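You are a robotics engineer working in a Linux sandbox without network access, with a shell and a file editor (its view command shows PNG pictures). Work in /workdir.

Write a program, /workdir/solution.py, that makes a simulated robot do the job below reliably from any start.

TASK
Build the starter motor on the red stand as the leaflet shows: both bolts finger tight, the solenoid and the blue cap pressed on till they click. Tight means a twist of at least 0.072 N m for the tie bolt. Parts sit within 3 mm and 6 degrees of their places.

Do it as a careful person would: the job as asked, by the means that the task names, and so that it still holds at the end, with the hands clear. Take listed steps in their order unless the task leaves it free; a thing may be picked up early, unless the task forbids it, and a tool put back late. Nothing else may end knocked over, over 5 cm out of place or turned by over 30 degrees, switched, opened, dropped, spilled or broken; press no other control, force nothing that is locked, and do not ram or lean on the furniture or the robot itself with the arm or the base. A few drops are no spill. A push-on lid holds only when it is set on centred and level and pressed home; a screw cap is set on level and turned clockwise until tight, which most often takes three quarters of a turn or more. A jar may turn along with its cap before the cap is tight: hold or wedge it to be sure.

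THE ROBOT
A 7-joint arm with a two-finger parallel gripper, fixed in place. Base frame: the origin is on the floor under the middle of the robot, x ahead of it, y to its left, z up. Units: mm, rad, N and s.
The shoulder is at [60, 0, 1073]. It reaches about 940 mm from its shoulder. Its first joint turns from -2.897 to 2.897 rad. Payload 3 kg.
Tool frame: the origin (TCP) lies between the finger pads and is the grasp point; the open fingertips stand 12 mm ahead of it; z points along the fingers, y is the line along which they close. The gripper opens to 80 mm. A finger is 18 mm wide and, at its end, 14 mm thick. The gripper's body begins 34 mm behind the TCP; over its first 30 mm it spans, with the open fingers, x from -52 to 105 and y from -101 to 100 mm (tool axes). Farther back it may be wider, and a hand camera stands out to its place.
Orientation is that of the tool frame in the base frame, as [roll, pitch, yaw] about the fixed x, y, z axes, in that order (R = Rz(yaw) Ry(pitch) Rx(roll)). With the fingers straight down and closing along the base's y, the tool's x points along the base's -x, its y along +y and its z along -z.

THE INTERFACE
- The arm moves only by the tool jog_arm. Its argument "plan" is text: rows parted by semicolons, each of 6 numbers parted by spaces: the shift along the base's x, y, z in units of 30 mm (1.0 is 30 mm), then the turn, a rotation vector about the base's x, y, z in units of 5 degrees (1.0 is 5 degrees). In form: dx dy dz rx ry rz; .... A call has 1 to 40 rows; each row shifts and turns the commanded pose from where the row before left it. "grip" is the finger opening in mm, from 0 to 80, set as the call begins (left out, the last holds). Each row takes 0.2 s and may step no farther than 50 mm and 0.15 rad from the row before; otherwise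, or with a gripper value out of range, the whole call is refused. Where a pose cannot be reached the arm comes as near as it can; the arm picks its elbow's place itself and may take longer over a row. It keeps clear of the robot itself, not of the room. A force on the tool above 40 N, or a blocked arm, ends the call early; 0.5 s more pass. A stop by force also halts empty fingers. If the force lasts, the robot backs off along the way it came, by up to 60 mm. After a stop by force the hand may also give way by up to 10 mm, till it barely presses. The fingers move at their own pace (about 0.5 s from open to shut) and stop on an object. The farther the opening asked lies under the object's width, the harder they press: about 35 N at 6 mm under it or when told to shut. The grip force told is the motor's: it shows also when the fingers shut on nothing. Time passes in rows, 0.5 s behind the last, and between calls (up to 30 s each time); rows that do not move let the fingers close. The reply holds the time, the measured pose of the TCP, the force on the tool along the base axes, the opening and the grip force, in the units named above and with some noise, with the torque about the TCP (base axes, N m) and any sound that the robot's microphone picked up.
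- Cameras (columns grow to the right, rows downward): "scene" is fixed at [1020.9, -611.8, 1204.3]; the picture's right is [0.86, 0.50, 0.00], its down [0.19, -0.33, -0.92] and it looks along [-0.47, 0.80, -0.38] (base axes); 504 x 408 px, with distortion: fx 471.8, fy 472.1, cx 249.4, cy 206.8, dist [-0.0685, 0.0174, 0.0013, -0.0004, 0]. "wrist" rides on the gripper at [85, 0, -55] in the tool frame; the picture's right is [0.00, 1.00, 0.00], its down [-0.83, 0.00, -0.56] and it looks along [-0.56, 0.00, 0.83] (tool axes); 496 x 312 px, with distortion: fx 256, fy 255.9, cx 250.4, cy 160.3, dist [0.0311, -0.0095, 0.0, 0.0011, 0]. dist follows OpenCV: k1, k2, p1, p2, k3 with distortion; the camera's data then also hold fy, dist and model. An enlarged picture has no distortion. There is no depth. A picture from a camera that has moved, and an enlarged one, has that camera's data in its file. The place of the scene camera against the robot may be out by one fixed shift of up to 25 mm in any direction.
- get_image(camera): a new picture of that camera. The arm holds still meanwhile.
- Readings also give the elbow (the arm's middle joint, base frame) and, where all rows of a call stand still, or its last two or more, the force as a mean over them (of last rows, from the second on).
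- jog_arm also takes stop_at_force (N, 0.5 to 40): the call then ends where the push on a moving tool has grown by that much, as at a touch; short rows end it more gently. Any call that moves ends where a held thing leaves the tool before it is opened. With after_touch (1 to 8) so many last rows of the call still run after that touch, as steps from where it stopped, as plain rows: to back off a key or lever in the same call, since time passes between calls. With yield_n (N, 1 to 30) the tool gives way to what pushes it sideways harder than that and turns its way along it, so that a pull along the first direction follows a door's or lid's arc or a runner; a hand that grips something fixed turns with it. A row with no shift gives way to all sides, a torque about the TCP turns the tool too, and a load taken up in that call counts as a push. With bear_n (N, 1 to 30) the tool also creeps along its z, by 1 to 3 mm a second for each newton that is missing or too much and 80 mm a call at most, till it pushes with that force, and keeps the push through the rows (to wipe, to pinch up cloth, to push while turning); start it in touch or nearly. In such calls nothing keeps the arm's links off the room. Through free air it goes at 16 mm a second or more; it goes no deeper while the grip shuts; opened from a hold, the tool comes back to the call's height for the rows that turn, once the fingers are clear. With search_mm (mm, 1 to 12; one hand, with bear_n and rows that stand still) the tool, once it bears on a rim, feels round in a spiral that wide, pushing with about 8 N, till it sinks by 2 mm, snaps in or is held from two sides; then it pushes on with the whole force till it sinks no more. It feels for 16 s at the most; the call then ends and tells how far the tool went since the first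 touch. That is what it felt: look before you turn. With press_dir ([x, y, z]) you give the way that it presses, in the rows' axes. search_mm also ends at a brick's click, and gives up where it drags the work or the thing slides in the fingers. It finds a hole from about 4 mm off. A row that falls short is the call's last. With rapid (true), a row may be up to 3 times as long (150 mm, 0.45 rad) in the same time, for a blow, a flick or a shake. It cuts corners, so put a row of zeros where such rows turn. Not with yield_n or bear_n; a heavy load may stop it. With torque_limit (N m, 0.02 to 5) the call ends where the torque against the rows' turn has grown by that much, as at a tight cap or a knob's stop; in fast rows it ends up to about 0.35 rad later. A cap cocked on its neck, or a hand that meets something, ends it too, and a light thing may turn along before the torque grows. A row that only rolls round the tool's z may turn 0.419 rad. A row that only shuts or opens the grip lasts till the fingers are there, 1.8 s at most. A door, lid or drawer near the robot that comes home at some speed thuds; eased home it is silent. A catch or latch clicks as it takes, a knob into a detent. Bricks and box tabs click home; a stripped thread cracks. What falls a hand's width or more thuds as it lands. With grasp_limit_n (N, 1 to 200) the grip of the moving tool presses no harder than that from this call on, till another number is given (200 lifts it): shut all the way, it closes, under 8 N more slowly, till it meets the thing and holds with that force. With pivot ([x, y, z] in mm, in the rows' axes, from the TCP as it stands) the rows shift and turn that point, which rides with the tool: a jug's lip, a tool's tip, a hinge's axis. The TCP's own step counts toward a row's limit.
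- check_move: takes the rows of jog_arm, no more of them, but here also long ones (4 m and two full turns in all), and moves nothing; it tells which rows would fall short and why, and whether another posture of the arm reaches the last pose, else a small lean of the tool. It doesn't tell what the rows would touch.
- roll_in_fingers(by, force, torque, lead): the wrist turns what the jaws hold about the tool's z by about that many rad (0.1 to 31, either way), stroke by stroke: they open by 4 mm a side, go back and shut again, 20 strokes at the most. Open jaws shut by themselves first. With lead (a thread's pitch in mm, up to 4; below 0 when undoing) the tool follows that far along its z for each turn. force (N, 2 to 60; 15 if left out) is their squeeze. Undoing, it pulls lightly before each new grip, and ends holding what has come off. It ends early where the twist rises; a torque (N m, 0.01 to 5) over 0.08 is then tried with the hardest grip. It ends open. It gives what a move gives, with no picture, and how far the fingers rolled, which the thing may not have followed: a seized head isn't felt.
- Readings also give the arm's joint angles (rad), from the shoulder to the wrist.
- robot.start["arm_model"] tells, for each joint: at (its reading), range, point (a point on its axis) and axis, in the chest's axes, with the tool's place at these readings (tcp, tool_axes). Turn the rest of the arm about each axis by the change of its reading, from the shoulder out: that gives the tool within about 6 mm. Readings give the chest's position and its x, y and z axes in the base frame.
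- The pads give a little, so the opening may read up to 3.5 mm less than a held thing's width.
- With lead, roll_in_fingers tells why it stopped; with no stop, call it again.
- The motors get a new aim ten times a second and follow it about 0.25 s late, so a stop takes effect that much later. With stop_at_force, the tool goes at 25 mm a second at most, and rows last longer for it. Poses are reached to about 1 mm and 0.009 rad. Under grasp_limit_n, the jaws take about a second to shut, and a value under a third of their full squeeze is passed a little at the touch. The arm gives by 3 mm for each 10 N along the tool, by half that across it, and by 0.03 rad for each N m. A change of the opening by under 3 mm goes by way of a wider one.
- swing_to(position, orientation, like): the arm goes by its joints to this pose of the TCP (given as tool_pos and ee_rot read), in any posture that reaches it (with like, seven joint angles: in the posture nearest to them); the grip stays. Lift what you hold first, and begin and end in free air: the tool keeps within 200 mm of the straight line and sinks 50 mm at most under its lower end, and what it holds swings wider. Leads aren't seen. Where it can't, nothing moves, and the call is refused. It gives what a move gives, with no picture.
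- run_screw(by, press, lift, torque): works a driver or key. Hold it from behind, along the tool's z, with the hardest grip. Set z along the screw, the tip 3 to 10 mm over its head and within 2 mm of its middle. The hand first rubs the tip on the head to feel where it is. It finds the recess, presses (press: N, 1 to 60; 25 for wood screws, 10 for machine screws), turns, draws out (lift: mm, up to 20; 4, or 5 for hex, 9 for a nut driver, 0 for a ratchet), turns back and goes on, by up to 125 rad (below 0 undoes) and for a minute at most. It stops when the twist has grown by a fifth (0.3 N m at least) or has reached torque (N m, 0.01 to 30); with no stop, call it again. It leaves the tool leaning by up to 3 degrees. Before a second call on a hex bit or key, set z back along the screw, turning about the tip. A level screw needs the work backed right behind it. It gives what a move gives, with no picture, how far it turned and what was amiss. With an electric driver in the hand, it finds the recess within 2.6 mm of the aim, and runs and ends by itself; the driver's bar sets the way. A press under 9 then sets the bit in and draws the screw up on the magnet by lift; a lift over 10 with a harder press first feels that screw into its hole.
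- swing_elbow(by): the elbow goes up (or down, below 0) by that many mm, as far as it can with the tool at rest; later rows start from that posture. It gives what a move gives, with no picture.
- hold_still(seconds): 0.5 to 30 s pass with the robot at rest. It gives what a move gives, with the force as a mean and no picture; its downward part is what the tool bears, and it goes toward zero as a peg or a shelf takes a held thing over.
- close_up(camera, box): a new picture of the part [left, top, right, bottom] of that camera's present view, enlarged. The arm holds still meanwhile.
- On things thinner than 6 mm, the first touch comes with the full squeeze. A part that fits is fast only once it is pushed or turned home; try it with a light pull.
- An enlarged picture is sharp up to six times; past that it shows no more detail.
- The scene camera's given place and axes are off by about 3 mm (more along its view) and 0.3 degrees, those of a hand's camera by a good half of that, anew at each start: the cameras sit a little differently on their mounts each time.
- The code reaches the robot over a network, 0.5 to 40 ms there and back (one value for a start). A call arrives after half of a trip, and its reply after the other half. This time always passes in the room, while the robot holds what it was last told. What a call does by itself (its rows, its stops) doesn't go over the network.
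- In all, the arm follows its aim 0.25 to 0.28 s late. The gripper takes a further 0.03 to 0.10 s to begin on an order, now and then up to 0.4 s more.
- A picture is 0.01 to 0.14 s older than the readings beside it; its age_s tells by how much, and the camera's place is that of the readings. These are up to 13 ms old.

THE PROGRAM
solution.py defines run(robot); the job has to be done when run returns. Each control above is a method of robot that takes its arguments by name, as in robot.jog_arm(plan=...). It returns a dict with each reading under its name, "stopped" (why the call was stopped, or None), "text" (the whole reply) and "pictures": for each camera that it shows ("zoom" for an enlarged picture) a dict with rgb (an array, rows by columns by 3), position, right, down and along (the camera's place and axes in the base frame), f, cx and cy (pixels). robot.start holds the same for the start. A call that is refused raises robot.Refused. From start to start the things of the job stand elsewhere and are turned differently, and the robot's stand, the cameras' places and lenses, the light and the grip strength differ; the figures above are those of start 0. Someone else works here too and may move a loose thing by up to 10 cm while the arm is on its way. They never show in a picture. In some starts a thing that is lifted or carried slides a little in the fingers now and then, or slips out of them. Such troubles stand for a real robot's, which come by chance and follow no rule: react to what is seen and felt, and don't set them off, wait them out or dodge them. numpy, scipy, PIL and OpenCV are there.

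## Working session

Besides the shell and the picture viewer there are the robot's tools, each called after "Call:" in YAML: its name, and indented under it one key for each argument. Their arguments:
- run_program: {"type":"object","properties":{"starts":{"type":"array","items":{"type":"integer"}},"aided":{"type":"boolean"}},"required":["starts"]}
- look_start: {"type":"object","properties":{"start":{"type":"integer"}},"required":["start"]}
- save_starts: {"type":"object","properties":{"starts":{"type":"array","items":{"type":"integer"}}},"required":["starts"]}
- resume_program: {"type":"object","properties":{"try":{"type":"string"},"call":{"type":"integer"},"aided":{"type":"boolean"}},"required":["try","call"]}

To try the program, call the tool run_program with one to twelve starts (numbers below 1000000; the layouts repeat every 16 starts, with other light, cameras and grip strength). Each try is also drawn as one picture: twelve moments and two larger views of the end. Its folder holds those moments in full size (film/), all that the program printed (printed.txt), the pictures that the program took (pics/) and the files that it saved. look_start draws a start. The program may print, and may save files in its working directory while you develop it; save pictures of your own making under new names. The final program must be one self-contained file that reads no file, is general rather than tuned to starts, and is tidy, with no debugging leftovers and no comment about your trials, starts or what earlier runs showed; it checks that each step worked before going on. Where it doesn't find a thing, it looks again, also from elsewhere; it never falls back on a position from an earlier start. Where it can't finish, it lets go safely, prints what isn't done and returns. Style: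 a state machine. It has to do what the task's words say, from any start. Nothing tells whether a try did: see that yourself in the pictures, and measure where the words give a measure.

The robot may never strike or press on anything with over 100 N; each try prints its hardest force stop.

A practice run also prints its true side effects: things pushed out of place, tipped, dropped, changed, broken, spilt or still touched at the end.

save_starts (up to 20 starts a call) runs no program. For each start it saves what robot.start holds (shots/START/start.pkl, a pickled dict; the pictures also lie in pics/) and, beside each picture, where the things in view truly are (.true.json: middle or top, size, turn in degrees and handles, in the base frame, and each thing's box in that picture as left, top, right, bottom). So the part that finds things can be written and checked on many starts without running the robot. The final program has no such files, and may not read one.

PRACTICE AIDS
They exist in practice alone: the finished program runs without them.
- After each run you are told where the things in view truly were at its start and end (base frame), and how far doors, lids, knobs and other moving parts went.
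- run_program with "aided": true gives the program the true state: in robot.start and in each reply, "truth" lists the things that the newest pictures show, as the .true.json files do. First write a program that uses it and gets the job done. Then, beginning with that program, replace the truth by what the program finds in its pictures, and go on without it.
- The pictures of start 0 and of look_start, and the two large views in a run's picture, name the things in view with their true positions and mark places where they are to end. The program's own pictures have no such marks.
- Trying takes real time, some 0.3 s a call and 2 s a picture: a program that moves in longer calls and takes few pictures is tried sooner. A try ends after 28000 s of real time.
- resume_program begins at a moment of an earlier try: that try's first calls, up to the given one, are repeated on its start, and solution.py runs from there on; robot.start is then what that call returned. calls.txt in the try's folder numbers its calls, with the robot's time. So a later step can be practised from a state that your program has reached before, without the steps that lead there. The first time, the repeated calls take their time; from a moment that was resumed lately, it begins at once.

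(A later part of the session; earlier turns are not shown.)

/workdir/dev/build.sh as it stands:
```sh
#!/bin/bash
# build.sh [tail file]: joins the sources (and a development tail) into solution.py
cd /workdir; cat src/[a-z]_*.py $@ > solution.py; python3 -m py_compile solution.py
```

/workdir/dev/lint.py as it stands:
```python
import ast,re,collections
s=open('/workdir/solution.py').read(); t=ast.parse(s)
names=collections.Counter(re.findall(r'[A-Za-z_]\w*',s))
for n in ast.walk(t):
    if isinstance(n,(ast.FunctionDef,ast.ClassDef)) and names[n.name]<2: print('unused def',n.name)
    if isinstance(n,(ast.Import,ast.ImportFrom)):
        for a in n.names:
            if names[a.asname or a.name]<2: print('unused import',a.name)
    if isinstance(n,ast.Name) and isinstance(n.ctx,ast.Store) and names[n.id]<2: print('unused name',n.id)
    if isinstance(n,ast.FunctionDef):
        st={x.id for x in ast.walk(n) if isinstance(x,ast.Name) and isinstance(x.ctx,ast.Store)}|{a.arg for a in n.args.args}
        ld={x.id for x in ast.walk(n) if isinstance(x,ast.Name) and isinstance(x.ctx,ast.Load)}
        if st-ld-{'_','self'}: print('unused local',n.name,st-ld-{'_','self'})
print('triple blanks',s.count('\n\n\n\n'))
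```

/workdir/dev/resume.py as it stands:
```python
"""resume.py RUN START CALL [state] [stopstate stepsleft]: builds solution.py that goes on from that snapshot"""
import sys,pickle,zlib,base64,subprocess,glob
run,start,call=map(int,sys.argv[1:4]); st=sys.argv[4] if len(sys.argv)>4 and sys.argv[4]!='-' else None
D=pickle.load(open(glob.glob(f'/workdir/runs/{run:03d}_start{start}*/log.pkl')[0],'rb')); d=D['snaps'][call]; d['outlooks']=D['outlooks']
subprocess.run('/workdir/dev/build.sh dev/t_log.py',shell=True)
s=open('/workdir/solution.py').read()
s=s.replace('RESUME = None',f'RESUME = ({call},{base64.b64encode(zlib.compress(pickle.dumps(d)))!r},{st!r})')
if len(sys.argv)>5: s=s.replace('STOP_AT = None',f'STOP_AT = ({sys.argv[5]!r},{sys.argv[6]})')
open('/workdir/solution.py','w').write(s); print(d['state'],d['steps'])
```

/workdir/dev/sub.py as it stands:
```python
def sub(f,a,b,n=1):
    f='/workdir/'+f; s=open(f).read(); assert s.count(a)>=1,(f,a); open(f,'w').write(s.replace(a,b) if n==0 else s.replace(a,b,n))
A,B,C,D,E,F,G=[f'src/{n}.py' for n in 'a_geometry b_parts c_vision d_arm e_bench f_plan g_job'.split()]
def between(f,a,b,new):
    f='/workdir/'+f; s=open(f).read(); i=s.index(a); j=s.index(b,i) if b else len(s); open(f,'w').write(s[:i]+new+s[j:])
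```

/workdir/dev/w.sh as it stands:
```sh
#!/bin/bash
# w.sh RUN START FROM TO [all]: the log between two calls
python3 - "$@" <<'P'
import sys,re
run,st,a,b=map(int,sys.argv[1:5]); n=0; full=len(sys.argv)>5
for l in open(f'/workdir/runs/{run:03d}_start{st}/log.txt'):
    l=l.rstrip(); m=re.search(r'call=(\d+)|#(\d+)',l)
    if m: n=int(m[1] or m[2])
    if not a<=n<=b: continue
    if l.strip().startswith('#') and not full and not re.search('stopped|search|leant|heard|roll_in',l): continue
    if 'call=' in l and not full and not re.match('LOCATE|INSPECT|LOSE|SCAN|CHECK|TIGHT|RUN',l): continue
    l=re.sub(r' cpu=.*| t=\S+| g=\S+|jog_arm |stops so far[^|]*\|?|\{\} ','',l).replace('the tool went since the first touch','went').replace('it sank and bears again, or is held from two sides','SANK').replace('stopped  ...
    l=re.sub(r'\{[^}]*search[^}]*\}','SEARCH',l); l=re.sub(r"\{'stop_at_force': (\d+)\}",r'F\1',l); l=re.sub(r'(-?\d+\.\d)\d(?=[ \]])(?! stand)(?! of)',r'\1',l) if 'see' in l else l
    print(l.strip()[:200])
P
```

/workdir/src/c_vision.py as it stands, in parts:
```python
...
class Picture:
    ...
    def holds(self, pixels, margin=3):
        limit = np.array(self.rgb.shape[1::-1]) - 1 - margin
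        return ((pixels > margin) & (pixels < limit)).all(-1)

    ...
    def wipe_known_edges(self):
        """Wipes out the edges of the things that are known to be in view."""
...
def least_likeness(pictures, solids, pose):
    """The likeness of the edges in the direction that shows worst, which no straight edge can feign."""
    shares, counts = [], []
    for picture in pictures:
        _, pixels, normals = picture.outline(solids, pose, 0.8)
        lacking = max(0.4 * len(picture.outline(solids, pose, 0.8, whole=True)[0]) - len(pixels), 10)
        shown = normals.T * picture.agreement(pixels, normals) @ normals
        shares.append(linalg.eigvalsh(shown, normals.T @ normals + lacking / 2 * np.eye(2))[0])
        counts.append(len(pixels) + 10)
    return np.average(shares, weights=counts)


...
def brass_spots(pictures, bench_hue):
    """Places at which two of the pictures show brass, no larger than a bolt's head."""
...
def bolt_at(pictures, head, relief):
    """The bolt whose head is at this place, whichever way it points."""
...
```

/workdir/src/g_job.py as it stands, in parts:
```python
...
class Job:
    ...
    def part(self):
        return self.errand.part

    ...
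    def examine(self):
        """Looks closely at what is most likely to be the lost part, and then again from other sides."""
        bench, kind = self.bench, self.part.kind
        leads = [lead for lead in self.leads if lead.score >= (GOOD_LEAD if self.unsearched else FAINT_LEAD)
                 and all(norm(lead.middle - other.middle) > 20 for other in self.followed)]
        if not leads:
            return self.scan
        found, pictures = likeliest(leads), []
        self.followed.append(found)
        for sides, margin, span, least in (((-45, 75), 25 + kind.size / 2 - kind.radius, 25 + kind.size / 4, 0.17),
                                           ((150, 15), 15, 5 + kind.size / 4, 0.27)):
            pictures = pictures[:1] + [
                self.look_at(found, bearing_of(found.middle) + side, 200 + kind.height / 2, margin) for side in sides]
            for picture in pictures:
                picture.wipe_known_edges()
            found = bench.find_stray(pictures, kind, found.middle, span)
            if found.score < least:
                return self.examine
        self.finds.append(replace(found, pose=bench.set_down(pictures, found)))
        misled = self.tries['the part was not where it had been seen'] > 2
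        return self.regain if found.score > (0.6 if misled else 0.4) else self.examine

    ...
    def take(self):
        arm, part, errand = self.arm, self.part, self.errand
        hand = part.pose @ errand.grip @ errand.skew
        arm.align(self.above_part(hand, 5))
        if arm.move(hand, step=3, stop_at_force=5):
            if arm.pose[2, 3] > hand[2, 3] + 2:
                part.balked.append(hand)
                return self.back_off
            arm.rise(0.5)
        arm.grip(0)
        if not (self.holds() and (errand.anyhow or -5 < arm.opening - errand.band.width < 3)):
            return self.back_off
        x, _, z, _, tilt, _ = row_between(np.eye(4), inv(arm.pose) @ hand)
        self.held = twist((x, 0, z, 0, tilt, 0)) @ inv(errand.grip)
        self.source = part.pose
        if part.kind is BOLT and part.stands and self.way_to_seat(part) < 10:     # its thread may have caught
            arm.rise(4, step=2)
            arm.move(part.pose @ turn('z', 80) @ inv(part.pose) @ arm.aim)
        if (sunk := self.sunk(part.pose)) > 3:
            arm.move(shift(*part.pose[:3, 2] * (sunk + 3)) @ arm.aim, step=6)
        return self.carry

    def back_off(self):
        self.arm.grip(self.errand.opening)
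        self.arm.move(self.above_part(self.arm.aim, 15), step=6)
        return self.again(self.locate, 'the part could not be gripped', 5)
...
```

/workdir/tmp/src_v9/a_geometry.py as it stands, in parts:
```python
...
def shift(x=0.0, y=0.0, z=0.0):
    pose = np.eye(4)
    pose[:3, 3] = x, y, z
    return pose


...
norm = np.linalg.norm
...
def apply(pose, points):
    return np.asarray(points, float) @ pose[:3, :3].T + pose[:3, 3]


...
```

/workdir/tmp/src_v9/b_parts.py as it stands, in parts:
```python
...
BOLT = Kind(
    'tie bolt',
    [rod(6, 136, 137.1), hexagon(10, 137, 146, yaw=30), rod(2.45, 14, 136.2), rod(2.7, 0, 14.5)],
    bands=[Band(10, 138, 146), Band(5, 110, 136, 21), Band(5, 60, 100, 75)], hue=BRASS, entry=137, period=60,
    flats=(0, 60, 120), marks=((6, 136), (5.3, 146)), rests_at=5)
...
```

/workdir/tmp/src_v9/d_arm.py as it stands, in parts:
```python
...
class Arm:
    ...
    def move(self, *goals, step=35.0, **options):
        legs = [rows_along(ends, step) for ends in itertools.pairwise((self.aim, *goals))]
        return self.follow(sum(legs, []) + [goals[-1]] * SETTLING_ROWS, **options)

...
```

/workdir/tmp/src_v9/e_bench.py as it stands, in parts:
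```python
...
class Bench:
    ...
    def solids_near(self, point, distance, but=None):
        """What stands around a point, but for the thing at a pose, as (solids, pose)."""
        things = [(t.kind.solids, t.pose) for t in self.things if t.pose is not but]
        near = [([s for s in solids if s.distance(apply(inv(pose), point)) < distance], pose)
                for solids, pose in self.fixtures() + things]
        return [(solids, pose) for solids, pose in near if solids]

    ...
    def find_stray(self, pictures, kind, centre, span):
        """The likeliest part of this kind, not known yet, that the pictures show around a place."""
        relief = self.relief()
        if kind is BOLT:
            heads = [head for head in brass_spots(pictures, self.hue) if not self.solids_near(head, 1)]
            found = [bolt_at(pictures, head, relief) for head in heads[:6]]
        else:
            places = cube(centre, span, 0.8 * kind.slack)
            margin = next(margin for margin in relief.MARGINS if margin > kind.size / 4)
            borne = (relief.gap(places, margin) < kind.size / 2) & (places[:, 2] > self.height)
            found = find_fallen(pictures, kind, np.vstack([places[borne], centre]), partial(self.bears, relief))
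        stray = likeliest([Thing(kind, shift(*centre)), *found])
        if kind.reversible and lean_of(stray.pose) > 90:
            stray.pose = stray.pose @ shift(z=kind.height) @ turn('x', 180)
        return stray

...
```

```bash
cd /workdir; sed -n 48,119p src/e_bench.py; sed -n 144,162p src/e_bench.py
```

```text
    """What is known of the bench and the things on it."""
    X_RANGE, Y_RANGE = (-560, 660), (-260, 400)     # the part that is searched, in the stand's frame
    FRONT = -240

    def __init__(self, stand):
        self.stand, self.block, self.wood = stand, None, None
        self.chart = Chart(stand, self.X_RANGE, self.Y_RANGE)
        self.clutter = np.zeros(self.chart.size[::-1], np.uint8)    # heights, on the chart
        self.loose, self.fitted = [], []

    @property
    def height(self):
        return self.stand[2, 3]

    @property
    def things(self):
        return self.loose + self.fitted

    @property
    def hue(self):
        return -np.diff(self.wood)

    def fixtures(self):
        found = [([*STAND, STAND_FOOT, *STAND_SCREWS], self.stand)]
        return found if self.block is None else [*found, (BLOCK, self.block)]

    def solids_near(self, point, distance, but=None):
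        """What stands around a point, but for the thing at a pose, as (solids, pose)."""
        things = [(t.kind.solids, t.pose) for t in self.things if t.pose is not but]
        near = [([s for s in solids if s.distance(apply(inv(pose), point)) < distance], pose)
                for solids, pose in self.fixtures() + things]
        return [(solids, pose) for solids, pose in near if solids]

    def floors_at(self, point):
        """The heights of the surfaces on which a thing may stand there, the highest first."""
        found = [self.height]
        for solid, pose in ((STAND_FOOT, self.stand), (STAND[-1], self.stand), (BLOCK[0], self.block)):
            if pose is not None and solid.distance(np.r_[apply(inv(pose), point)[:2], solid.top - 1]) < 0:
                found.append(self.height + solid.top)
        return found[::-1]

    def relief(self, *without):
        hulls = [apply(pose, hull) for solids, pose in self.fixtures() for solid in solids for hull in solid.hulls()]
        hulls += [hull for thing in self.things if thing not in without for hull in thing.hulls()]
        return Relief(self.chart, self.clutter, hulls)

    def is_tight_for(self, hand):
        """Whether the arm, at this pose of the hand, is near things whose place or its own is in doubt."""
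        return (Relief(self.chart, self.clutter, []).gap(arm_points(hand), 32).min() < 0
                or self.relief().gap(apply(posture(hand)[0], FOREARM_POINTS), 50).min() < 30)

    def hovering(self, thing):
        """How far a thing's lowest point is above the floor under it."""
        lowest = min(thing.skin(), key=lambda point: point[2])
        return lowest[2] - next((floor for floor in self.floors_at(lowest) if floor < thing.middle[2]), self.height)

    def bears(self, relief, thing):
        """Whether a thing can be at rest like this: it is no known one, and neither floats nor pierces the floor."""
        if any(other.kind is thing.kind and norm(other.middle - thing.middle) < 8 for other in self.things):
            return False
        holes = np.vstack([self.stand[:3, 3], apply(self.block, [(0, 0, 0), (*SPARE_HOLE, 0)])])
        in_hole = lean_of(thing.pose) < 20 and norm((holes - thing.pose[:3, 3])[:, :2], axis=1).min() < 10
        return relief.gap(thing.skin(), 4).min() < 3 and (in_hole or self.hovering(thing) > -6)

    def set_down(self, pictures, thing):
        """The pose of a thing laid flat on the floor under it, if the pictures bear that out."""
        solids, middle, axis = thing.kind.solids, shift(*thing.middle), thing.pose[:3, 2]
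        miss = min((lean_of(rest) - lean_of(thing.pose) for rest in thing.kind.rests), key=abs)
        righting = twist(np.r_[0, 0, 0, np.radians(miss) * unit(np.cross((0, 0, 1), axis))])
        flat = Thing(thing.kind, middle @ righting @ inv(middle) @ thing.pose)
        pose = fit(pictures, solids, shift(z=-self.hovering(flat)) @ flat.pose, (2, 2, 0, 0, 0, 0.03), about=middle)
        return pose if likeness(pictures, solids, pose) > 0.8 * likeness(pictures, solids, thing.pose) else thing.pose
    def hue_fits(self, pictures, thing):
        body = thing.kind.solids[0]
        points = np.vstack([circle(0.85 * r, z) for r, z in body.section if r > body.radius / 2])
        hues = [np.median(sample(p.hues, p.project(apply(thing.pose, points))), 0) for p in pictures]
        allowed = 0.14 + 0.2 * norm(thing.kind.hue) ** 2
        return min(norm(hue - self.hue - thing.kind.hue) for hue in hues) < allowed

    def views_of(self, pictures, thing):
        """The pictures that hold the thing, the nearest first."""
        views = [p for p in pictures if p.holds(p.project(thing.middle), 10)]
        return sorted(views, key=lambda p: norm(p.eye - thing.middle))

    def has_room_for(self, thing):
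        taken = [(other.middle, other.kind.solids[0].radius) for other in self.loose]
        taken += [(apply(self.stand, (*solid.at, 0)), solid.radius) for solid in STAND[:-1]]
        return all(norm((thing.middle - place)[:2]) > 0.7 * (radius + thing.kind.solids[0].radius)
                   for place, radius in taken)

    def find_block(self, pictures):
```

```bash
cd /workdir/dev; python3 - <<'E'
from sub import *
sub(G,"""            for picture in pictures:
                picture.wipe_known_edges()
            found = bench""","""            found = bench""")
sub(E,"""            heads = [head for head in brass_spots(pictures, self.hue) if not self.solids_near(head, 1)]
            found = [bolt_at(pictures, head, relief) for head in heads[:6]]
        else:
""","""            known = [apply(thing.pose, (0, 0, BOLT.height)) for thing in self.things if thing.kind is BOLT]
            heads = [head for head in brass_spots(pictures, self.hue)
                     if not self.solids_near(head, 1) and all(norm(head - other) > 14 for other in known)]
            found = [bolt_at(pictures, head, relief) for head in heads[:6]]
        else:
            for picture in pictures:
                picture.wipe_known_edges()
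""")
sub(G,"""            arm.move(shift(*part.pose[:3, 2] * (sunk + 3)) @ arm.aim, step=6)
        return self.carry
""","""            arm.move(shift(*part.pose[:3, 2] * (sunk + 3)) @ arm.aim, step=6)
            if not self.holds():
                self.held = None
                return self.back_off
        return self.carry
""")
E
./build.sh; python3 lint.py; python3 resume.py 43 174 405 - run_down 6
```

```text
unused local edges {'eye'}
triple blanks 0
inspect 6
```

Call:
resume_program:
  try: "043_start174"
  call: 405

```text
start 174: the program ran to its end; ended at 1238 s after 131 calls; force stops 0; side effects: none; picture: runs/046_start174/film.png
truly, at the start (base frame, mm): pinion drive middle [503.0, 213.0, 770.0], turned -41.0 degrees; planet carrier middle [514.0, 117.0, 772.0], turned -121.0 degrees; planet gear middle [564.0, 206.0, 746.0], turned 60.0 degrees; planet gear middle [536.0, 277.0, 746.0], turned 28.0 degrees; ring gear middle [467.0, -317.0, 762.0], turned 143.0 degrees; bearing disc middle [427.0, -224.0, 746.0], turned -119.0 degrees; rewound armature middle [694.0, 370.0, 822.0], turned -90.0 degrees; field yoke middle [681.0, -175.0, 774.0], turned 47.0 degrees; brush ring middle [769.0, 52.0, 748.0], turned -48.0 degrees; rear bracket middle [525.0, -158.0, 754.0], turned -165.0 degrees; solenoid core middle [468.0, -10.0, 768.0], turned 11.0 degrees; return spring middle [647.0, 290.0, 802.0], turned -111.0 degrees; tie bolt middle [696.0, 314.0, 818.0], turned -90.0 degrees; tie bolt middle [696.0, 266.0, 818.0], turned -90.0 degrees; solenoid can middle [775.0, -145.0, 781.0], turned 10.0 degrees; dust cap middle [710.0, -344.0, 747.0], turned 59.0 degrees
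truly, at the end (base frame, mm): ring gear middle [630.0, 85.0, 835.0], turned -126.0 degrees; rewound armature middle [630.0, 85.0, 893.0], turned -26.0 degrees; field yoke middle [630.0, 85.0, 886.0], turned 77.0 degrees; rear bracket middle [629.0, 85.0, 935.0], turned -91.0 degrees; solenoid core middle [468.0, -10.0, 768.0], turned 11.0 degrees; return spring middle [647.0, 290.0, 802.0], turned -111.0 degrees; tie bolt middle [696.0, 314.0, 818.0], turned -90.0 degrees; tie bolt middle [667.0, 85.0, 881.0], turned -60.0 degrees; solenoid can middle [775.0, -145.0, 781.0], turned 10.0 degrees; dust cap middle [710.0, -344.0, 747.0], turned 59.0 degrees; leaflet middle [953.0, 16.0, 873.0], turned -96.0 degrees
truly, parts that move: tool box lid turns from 0 (shut) to 105 (open) degrees: -0 at the start, -0 to -0 on the way, -0 at the end
Stopped at the tie bolt: None.
Not done: tie bolt, tie bolt, solenoid core, return spring, solenoid can, blue cap
```

```bash
cd /workdir; dev/w.sh 46 174 0 9999 | cut -c1-160 | head -70
```

```text
INSPECT tie bolt call=407
see [0, 1] 0.65 stand[0.0 37.1 67.3 -0.0 0.0 83.1]
AGAIN the part does not sit right
LOCATE tie bolt call=411
see [2] 0.60 stand[0.3 37.0 67.3 -0.0 0.0 140.3]
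see [2] 0.61 stand[-0.0 37.0 67.3 0.0 -0.0 140.7]
tie bolt cost 29.2 tilt 0 lean 0>0 partlean 0>0 w10 z150 open 24.0 skew 0,0 PARK
see [3] 0.59 stand[-0.2 37.1 67.3 0.0 -0.1 141.0]
CHECK_GRIP tie bolt call=424
see [4] 0.54 stand[-184.2 65.8 59.8 -0.2 -0.1 -121.6] grip[0.8 0.0 -1.1 0.0 -0.2 -5.9]
see [4] 0.54 stand[-184.2 65.8 59.8 -0.2 -0.1 -121.6] grip[0.8 0.0 -1.1 0.0 -0.2 -5.9]
CHECK_TIP tie bolt call=425
tip moved [-0.92  0.33 -0.  ]
#433 31 F8 p=[695.9, 268.6, 893.3] F=[0.2, 0.6, -0.4] w=12.0 row 31: TOUCH
INSPECT rear bracket call=437
see [5, 6] 0.73 stand[0.4 0.0 179.9 -0.0 0.0 22.8]
AGAIN the part does not sit right
LOCATE rear bracket call=440
see [7] 0.77 stand[0.2 0.0 179.9 -0.0 0.0 22.4]
see [7] 0.76 stand[0.2 0.1 179.9 0.2 0.0 22.3]
rear bracket cost 28.7 tilt 0 lean 0>0 partlean 0>0 w22 z31 open 36.0 skew 0,0 PARK
see [8] 0.78 stand[0.3 0.0 179.8 -0.1 0.0 22.4]
CHECK_GRIP rear bracket call=453
see [9] 0.68 stand[-132.2 -111.3 7.9 0.1 0.0 -8.7] grip[0.2 0.5 1.1 -0.1 -0.0 -0.1]
see [9] 0.68 stand[-132.2 -111.3 7.9 0.1 0.0 -8.7] grip[0.2 0.5 1.1 -0.1 -0.0 -0.1]
#457 9 F8 p=[519.3, 215.2, 772.0] F=[-0.9, 0.1, 0.6] w=21.5 row 9: TOUCH
INSPECT brush ring call=461
see [10, 11] 0.68 stand[0.1 0.0 175.3 0.1 -0.1 107.2]
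AGAIN the part does not sit right
LOCATE brush ring call=464
see [12] 0.72 stand[0.0 -0.2 175.3 0.1 -0.1 107.1]
see [12] 0.74 stand[0.0 -0.2 175.3 0.2 0.2 106.6]
brush ring cost 5.9 tilt 0 lean 0>0 partlean 0>0 w47 z21 open 61.0 skew 0,0
see [13] 0.50 stand[0.0 -0.2 175.2 -0.1 0.1 106.5]
CHECK_GRIP brush ring call=477
see [14] 0.50 stand[-0.2 -1.8 198.4 0.0 0.3 179.9] grip[-0.3 0.0 -1.0 0.0 0.4 -0.1]
see [14] 0.50 stand[-0.2 -1.8 198.4 0.0 0.3 179.9] grip[-0.3 0.0 -1.0 0.0 0.4 -0.1]
#481 21 F8 p=[629.8, 84.6, 935.5] F=[0.0, 0.0, 0.5] w=47.1 row 21: TOUCH
INSPECT brush ring call=483
see [15, 16] 0.66 stand[-0.0 0.3 174.8 0.0 -0.0 179.9]
LOCATE rear bracket call=487
see [17] 0.73 stand[-130.2 -110.7 -0.0 -0.0 0.0 -8.8]
rear bracket cost 3.8 tilt 0 lean 0>0 partlean 0>0 w22 z31 open 36.0 skew 0,0
see [18] 0.67 stand[-130.3 -110.8 -0.0 -0.0 0.0 -8.7]
CHECK_GRIP rear bracket call=499
see [19] 0.70 stand[-0.0 0.2 215.7 0.2 -0.0 0.0] grip[-0.1 0.1 -0.9 0.0 -0.0 -0.1]
see [19] 0.70 stand[-0.0 0.2 215.7 0.2 -0.0 0.0] grip[-0.1 0.1 -0.9 0.0 -0.0 -0.1]
#505 25 F8 p=[630.1, 85.1, 950.3] F=[0.4, -0.2, 0.6] w=21.7 row 25: TOUCH
INSPECT rear bracket call=507
see [20, 21] 0.72 stand[0.2 0.2 179.4 -0.0 -0.0 -0.5]
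LOCATE tie bolt call=511
see [22] 0.53 stand[-179.8 60.2 5.0 -0.0 -0.0 -67.4]
see [22] 0.59 stand[-178.5 61.5 4.9 0.6 0.2 -67.2]
tie bolt cost 4.3 tilt 0 lean 1>0 partlean 1>0 w10 z150 open 24.0 skew 0,0
see [23] 0.38 stand[-178.7 61.6 4.9 0.6 0.3 -67.1]
CHECK_GRIP tie bolt call=521
see [24] 0.37 stand[0.4 36.8 205.4 -0.0 -0.1 -161.6] grip[0.1 -0.2 0.4 0.0 0.0 11.9]
see [24] 0.49 stand[-15.5 63.7 203.0 -10.4 -1.2 -155.5] grip[-4.0 0.1 5.2 -1.0 -10.3 6.0]
see [24] 0.52 stand[-11.2 57.3 202.0 -7.4 0.1 -149.7] grip[-4.1 0.2 5.1 0.3 -7.3 -0.0]
see [24] 0.54 stand[-7.4 51.3 201.1 -4.5 0.2 -149.6] grip[-4.6 0.2 5.1 0.4 -4.4 -0.0]
see [24] 0.54 stand[-7.7 51.6 204.3 -6.3 0.7 -143.7] grip[-0.3 0.1 2.4 0.9 -6.1 -6.0]
see [24] 0.54 stand[-7.7 51.6 204.3 -6.3 0.7 -143.7] grip[-0.3 0.1 2.4 0.9 -6.1 -6.0]
CHECK_TIP tie bolt call=522
tip moved [13.64 -0.6   0.89]
#530 20 F8 p=[666.7, 84.6, 959.5] F=[-0.2, -0.4, -0.3] w=9.1 row 17: TOUCH
INSPECT tie bolt call=532
see [25, 26] 0.59 stand[-0.0 37.1 67.4 -0.0 0.0 -89.7]
RUN_DOWN tie bolt call=536
```

```bash
cd /workdir; cat src/b_parts.py; cp -r src tmp/src_v10; dev/build.sh dev/t_log.py
```

```text
# ---------------------------------------------------------------------------- the things

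BENCH_HEIGHT = 740      # nominal; the stand's fit gives the true height
SOLENOID_X = 56
LUG_Y = 37
BOLT_PITCH = 1.0
LEAFLET_SLOPE = 2.0
TOOLBOX_HEIGHT = 200
PINS = [tuple(apply(turn('z', a), (14.3, 0, 0))[:2]) for a in (90, 210, 330)]

# The stand's frame: on the bench under the motor's axis, x towards the solenoid.
STAND = [
    Lathe((19.4, 50), (31, 50), (31, 72), (26, 72), (26, 75.8), (24.8, 77), (21.5, 77), (19.4, 74.9)),
    Lathe((11.4, 54.4), (23, 54.4), (23, 72), (15, 72), (15, 75.9), (14, 77), (12.6, 77), (11.4, 75.7),
          at=(SOLENOID_X, 0)),
    *[Lathe((3.3, 50), (8.2, 50), (8.2, 72), (5.6, 72), (3.3, 69.7), at=(0, y)) for y in (-LUG_Y, LUG_Y)],
    box(-48.3, 91, -54.2, 54.2, 44, 49.8)]
STAND_MARKS = [((31, 72), (26, 75), (19.4, 75)), ((23, 72), (15, 75), (11.4, 76))]     # circles on the two seats
STAND_FOOT = box(-63.2, 106, -68, 68, 0, 6)
STAND_SCREWS = [hexagon(7.6, z, z + 3, (21.4 + i * x, j * y), 30)
                for x, y, z in ((60.8, 45.6, 50), (76.7, 60, 6)) for i in (-1, 1) for j in (-1, 1)]

# The wooden block's frame: on the bench under the armature's hole.
BOLT_HOLES = (54, 102)
SPARE_HOLE = (0, -66)
BLOCK = [box(-38, 131.8, -96, 27, 0, 52), box(-13.8, 13.8, -80, -52.4, 51.9, 52.1),
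         box(53, 67, -73, -59, 51.9, 52.1), rod(3, 52, 64, (102, -66))]

STEEL, BRASS, CREAM = (-0.1, -0.12), (-0.02, 0.24), (-0.04, 0.01)
COPPER, RED, BLUE = (0.16, 0.04), (0.5, -0.05), (-0.48, -0.6)


@dataclass
class Band:
    """A stretch of a part that the fingers can grip."""
    width: float
    low: float
    high: float
    drop: float = 0         # held here, the part has to be let go this far above its place


@dataclass(eq=False)
class Kind:
    """A kind of part. Its frame lies on its axis, at its foot."""
    name: str
    solids: list
    bands: list             # the first is for a standing part
    hue: tuple              # against that of the bench
    entry: float            # this far above its place it begins to engage
    period: float = 0       # it looks the same again after this turn; 0 if it is round
    notch: float = 3        # a turn that just shows
    reversible: bool = False    # it looks the same upside down
    keyed: bool = False     # the leaflet shows how it is to be turned
    flats: tuple = ()       # directions along which the fingers must close
    marks: tuple = ()       # circles (radius, height) by which it is told from afar
    rests_at: float = 0     # the height of its foot while it waits in the wooden block

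    @property
    def height(self):
        return max(solid.top for solid in self.solids)

    @cached_property
    def profile(self):
        """Points (radius, height) that bound the part as it spins."""
        return np.vstack([solid.profile() + (norm(solid.at), 0) for solid in self.solids])

    @property
    def radius(self):
        return self.profile[:, 0].max()

    @property
    def size(self):
        return np.hypot(self.height, 2 * self.radius)

    @property
    def slack(self):
        """By how much a first, rough match of its outline may be off."""
        return 1 + self.size / 60

    @property
    def yaws(self):
        return np.arange(0, self.period or 1, self.notch)

    @property
    def spin(self):
        """How far (rad) a fit may turn it about its axis."""
        return np.radians(self.notch) * bool(self.period)

    @cached_property
    def flesh(self):
        """Points that fill the part."""
        grid = np.mgrid[-45:46:1.5, -45:46:1.5, 0.5:self.height].reshape(3, -1).T
        return grid[np.any([solid.contains(grid) for solid in self.solids], 0)]

    def distance(self, points):
        return min(solid.distance(points).min() for solid in self.solids)

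    @cached_property
    def rests(self):
        """The poses in which it can come to rest on a level floor, with its middle over the origin."""
        centre = self.flesh.mean(0)
        # Pins prop it up in pairs, along a line that lies half as far out as they do.
        side = np.vstack([solid.profile() + (norm(solid.at) / 2, 0) for solid in self.solids])
        hull, found = ConvexHull(np.vstack([side, side * (-1, 1)])), []
        for ends, (outward, upward, offset) in zip(hull.points[hull.simplices], hull.equations):
            pose = shift(z=-offset) @ turn('y', np.degrees(np.arctan2(outward, -upward)))
            pose[0, 3] = -pose[0, 2] * self.height / 2
            first, last = sorted(apply(pose, np.insert(ends, 1, 0, axis=1))[:, 0])
            if outward > -1e-6 and first < apply(pose, centre)[0] < last and last - first > 0.15 * self.height:
                found.append(pose)
        return [pose for pose in found if not self.reversible or lean_of(pose) < 170]


PINION = Kind(
    'pinion drive',
    [Lathe((0, 18), (18.9, 18), (18.9, 35.8), (17.4, 37.4), (12, 37.4), (12, 59.9), (7.8, 59.9),
           (6.4, 58.3), (6.4, 20), (0, 20)), rod(12, 0, 18.1)],
    bands=[Band(24, 48.5, 60), Band(38, 16, 30)], hue=STEEL, entry=47, marks=((12, 60), (7.2, 59), (18.9, 35)))
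CARRIER = Kind(
    'planet carrier',
    [Lathe((0, 0), (5.1, 0), (6, 1.1), (6, 46.1), (20.9, 46.1), (20.9, 53.3), (20.2, 54), (0, 54)),
     *[Lathe((0, 54), (3, 54), (3, 63.8), (1.9, 64.9), (0, 64.9), at=pin) for pin in PINS]],
    bands=[Band(42, 37.5, 53.3), Band(12, 2, 40)], hue=STEEL, entry=47, period=120, keyed=True, marks=((20.9, 53),))
PLANET = Kind(
    'planet gear', [Cog(16, 3.3, 7.85, 9.3, 12)],
    bands=[Band(18.5, 2, 12)], hue=BRASS, entry=11, period=22.5, reversible=True,
    marks=((8.6, 12), (8.8, 2), (3.3, 12)))
RING = Kind(
    'ring gear',
    [Lathe((23.8, 0), (30, 0), (30, 39.8), (25.8, 39.8), (25.8, 43.4), (24.9, 44.9), (23.8, 44.9))],
    bands=[Band(60, 22, 40), Band(60, 4, 22)], hue=CREAM, entry=38, marks=((30, 40), (23.8, 45), (25.8, 41)))
DISC = Kind(
    'bearing disc',
    [Lathe((5.6, 0), (23.3, 0), (23.3, 2), (11, 2), (11, 13), (6.9, 13), (5.6, 11.5))],
    bands=[Band(22, 7.8, 13), Band(46.6, -3, 7)], hue=BRASS, entry=7, marks=((23.3, 2), (11, 13), (6.2, 12)))
ARMATURE = Kind(
    'armature',
    [Lathe((0, 30.3), (20.9, 30.3), (20.9, 66), (12, 75), (12, 92), (4, 92), (4, 108), (3, 109), (0, 109)),
     rod(5, 0, 30.4)],
    bands=[Band(24, 77.5, 92), Band(42, 38, 66)], hue=COPPER, entry=25,
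    marks=((20.9, 66), (12, 92), (3.7, 108)), rests_at=27)
YOKE = Kind(
    'field yoke',
    [Lathe((21.9, 0), (29.9, 0), (29.9, 39.2), (29.9, 45.2), (29.9, 67.8), (27.3, 67.8), (26.3, 66.8),
           (26.3, 63), (21.9, 63))],
    bands=[Band(60, 54, 68), Band(60, 6, 44)], hue=STEEL, entry=62, marks=((29.9, 68), (26.6, 67), (21.9, 63)))
BRUSHES = Kind(
    'brush ring',
    [Lathe((12.55, 0.2), (25.85, 0.2), (25.85, 2.9), (12.55, 2.9)),
     *[box(14.5, 23.5, -5, 5, 3, 16, yaw) for yaw in (45, 135, 225, 315)]],
    bands=[Band(47, 6.5, 16), Band(51.7, -3, 8)], hue=COPPER, entry=16, period=90, keyed=True,
    flats=(45, 135), marks=((25.9, 2), (12.5, 3)))
BRACKET = Kind(
    'rear bracket',
    [Lathe((4.25, 13), (26.5, 13), (26.5, 0), (30, 0), (30, 16.3), (28.5, 18), (11, 18),
           (11, 27.8), (10, 29), (4.25, 29)),
     *[Lathe((3.4, 11.4), (7.8, 11.4), (7.8, 17.7), (4.7, 17.7), (3.4, 16.4), at=(0, y))
       for y in (-LUG_Y, LUG_Y)]],
    bands=[Band(22, 19.3, 28), Band(60, 1, 16)], hue=STEEL, entry=28, period=180, keyed=True,
    flats=tuple(np.arange(0, 180, 22.5)), marks=((30, 16), (10.7, 28), (4.3, 29)))
BOLT = Kind(
    'tie bolt',
    [rod(6, 136, 137.1), hexagon(10, 137, 146, yaw=30), rod(2.45, 14, 136.2), rod(2.7, 0, 14.5)],
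    bands=[Band(10, 138, 146), Band(5, 110, 136, 21), Band(5, 60, 100, 75)], hue=BRASS, entry=137, period=60,
    flats=(0, 60, 120), marks=((6, 136), (5.3, 146)), rests_at=5)
BOLT_HEAD = replace(BOLT, name='bolt head', solids=BOLT.solids[:2])
CORE = Kind(
    'solenoid core',
    [Lathe((0, 0), (10.2, 0), (11, 0.8), (11, 7.5), (11, 10.4), (11, 42.5), (9.7, 44), (3, 44), (3, 54.7),
           (1.9, 56), (0, 56))],
    bands=[Band(22, 26, 42.5), Band(22, -4, 20)], hue=STEEL, entry=23, marks=((10.8, 43), (3, 55), (11, 1)))
SPRING = Kind(
    'return spring', [Coil(5.05, 0.65, 6, 20)],
    bands=[Band(12, 2, 20)], hue=RED, entry=12, period=360, notch=20, reversible=True,
    marks=((5.8, 20), (5.8, 10), (5.8, 1)), rests_at=52)
CAN = Kind(
    'solenoid can',
    [Lathe((0, 0), (21.9, 0), (21.9, 56.6), (20.9, 57.1), (20.9, 67.3), (18.8, 69.7), (0, 69.7)),
     *[solid for y in (-11, 11) for solid in (
         Lathe((0, 73.7), (3.7, 73.7), (3.7, 81.3), (3.1, 82.2), (0, 82.2), at=(0, y)),
         hexagon(11.3, 69.7, 73.7, (0, y), 90))]],
    bands=[Band(44, 37, 56), Band(44, 0, 26)], hue=STEEL, entry=48, period=180, keyed=True,
    flats=tuple(range(0, 180, 18)), marks=((20.8, 67), (21.9, 56), (21.9, 0)))
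CAP = Kind(
    'blue cap', [Lathe((0, 10), (11.3, 10), (11.3, 0), (13.4, 0), (13.4, 12.8), (12.5, 14), (0, 14))],
    bands=[Band(27, 2, 13)], hue=BLUE, entry=11, marks=((13.2, 13.5),))
KINDS = (PINION, CARRIER, PLANET, RING, DISC, ARMATURE, YOKE, BRUSHES, BRACKET, BOLT, CORE, SPRING, CAN, CAP)


@dataclass(eq=False)
class Thing:
    kind: Kind
    pose: np.ndarray
    score: float = 0.0
    parked: int = 0                                 # how often it has been put down on the way
    balked: list = field(default_factory=list)      # poses in which the hand did not get to it

    @property
    def middle(self):
        return apply(self.pose, (0, 0, self.kind.height / 2))

    @property
    def neck(self):
        """The thing's frame, raised to where it is gripped."""
        return self.pose @ shift(z=self.kind.bands[0].low + 4)

    @property
    def stands(self):
        return lean_of(self.pose) < 8

    @property
    def uphill(self):
        """The direction, about its own axis, of the side that is uppermost."""
        return np.degrees(np.arctan2(self.pose[2, 1], self.pose[2, 0]))

    def hulls(self):
        return [apply(self.pose, hull) for solid in self.kind.solids for hull in solid.hulls()]

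    def skin(self):
        """Points on the thing's outside and along its axis."""
        return np.vstack([*self.hulls(), apply(self.pose, np.linspace(0, (0, 0, self.kind.height), 15))])

    @property
    def top(self):
        return self.skin()[:, 2].max()

    def bounds(self, margin):
        """Points around the thing, that far off it."""
        ends = self.kind.profile[:, 1].min() - margin / 2, self.kind.height + margin / 2
        return apply(self.pose, np.vstack([circle(self.kind.radius + margin, z) for z in ends]))


@dataclass
class Step:
    kind: Kind
    seat: tuple             # where the part's foot belongs, in the stand's frame
    fastening: str = ''
    proud: float = 0        # it rests this much higher before it is fastened


LEAFLET = [
    Step(PINION, (0, 0, 30)), Step(CARRIER, (0, 0, 44)), *[Step(PLANET, (*pin, 98)) for pin in PINS],
    Step(RING, (0, 0, 72)), Step(DISC, (0, 0, 110)), Step(ARMATURE, (0, 0, 98)), Step(YOKE, (0, 0, 112)),
    Step(BRUSHES, (0, 0, 175)), Step(BRACKET, (0, 0, 180)),
    *[Step(BOLT, (0, y, 61.7), 'screw', 6) for y in (LUG_Y, -LUG_Y)],
    Step(CORE, (SOLENOID_X, 0, 54.4)), Step(SPRING, (SOLENOID_X, 0, 98.4)),
    Step(CAN, (SOLENOID_X, 0, 72), 'press'), Step(CAP, (0, 0, 199), 'press')]
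```

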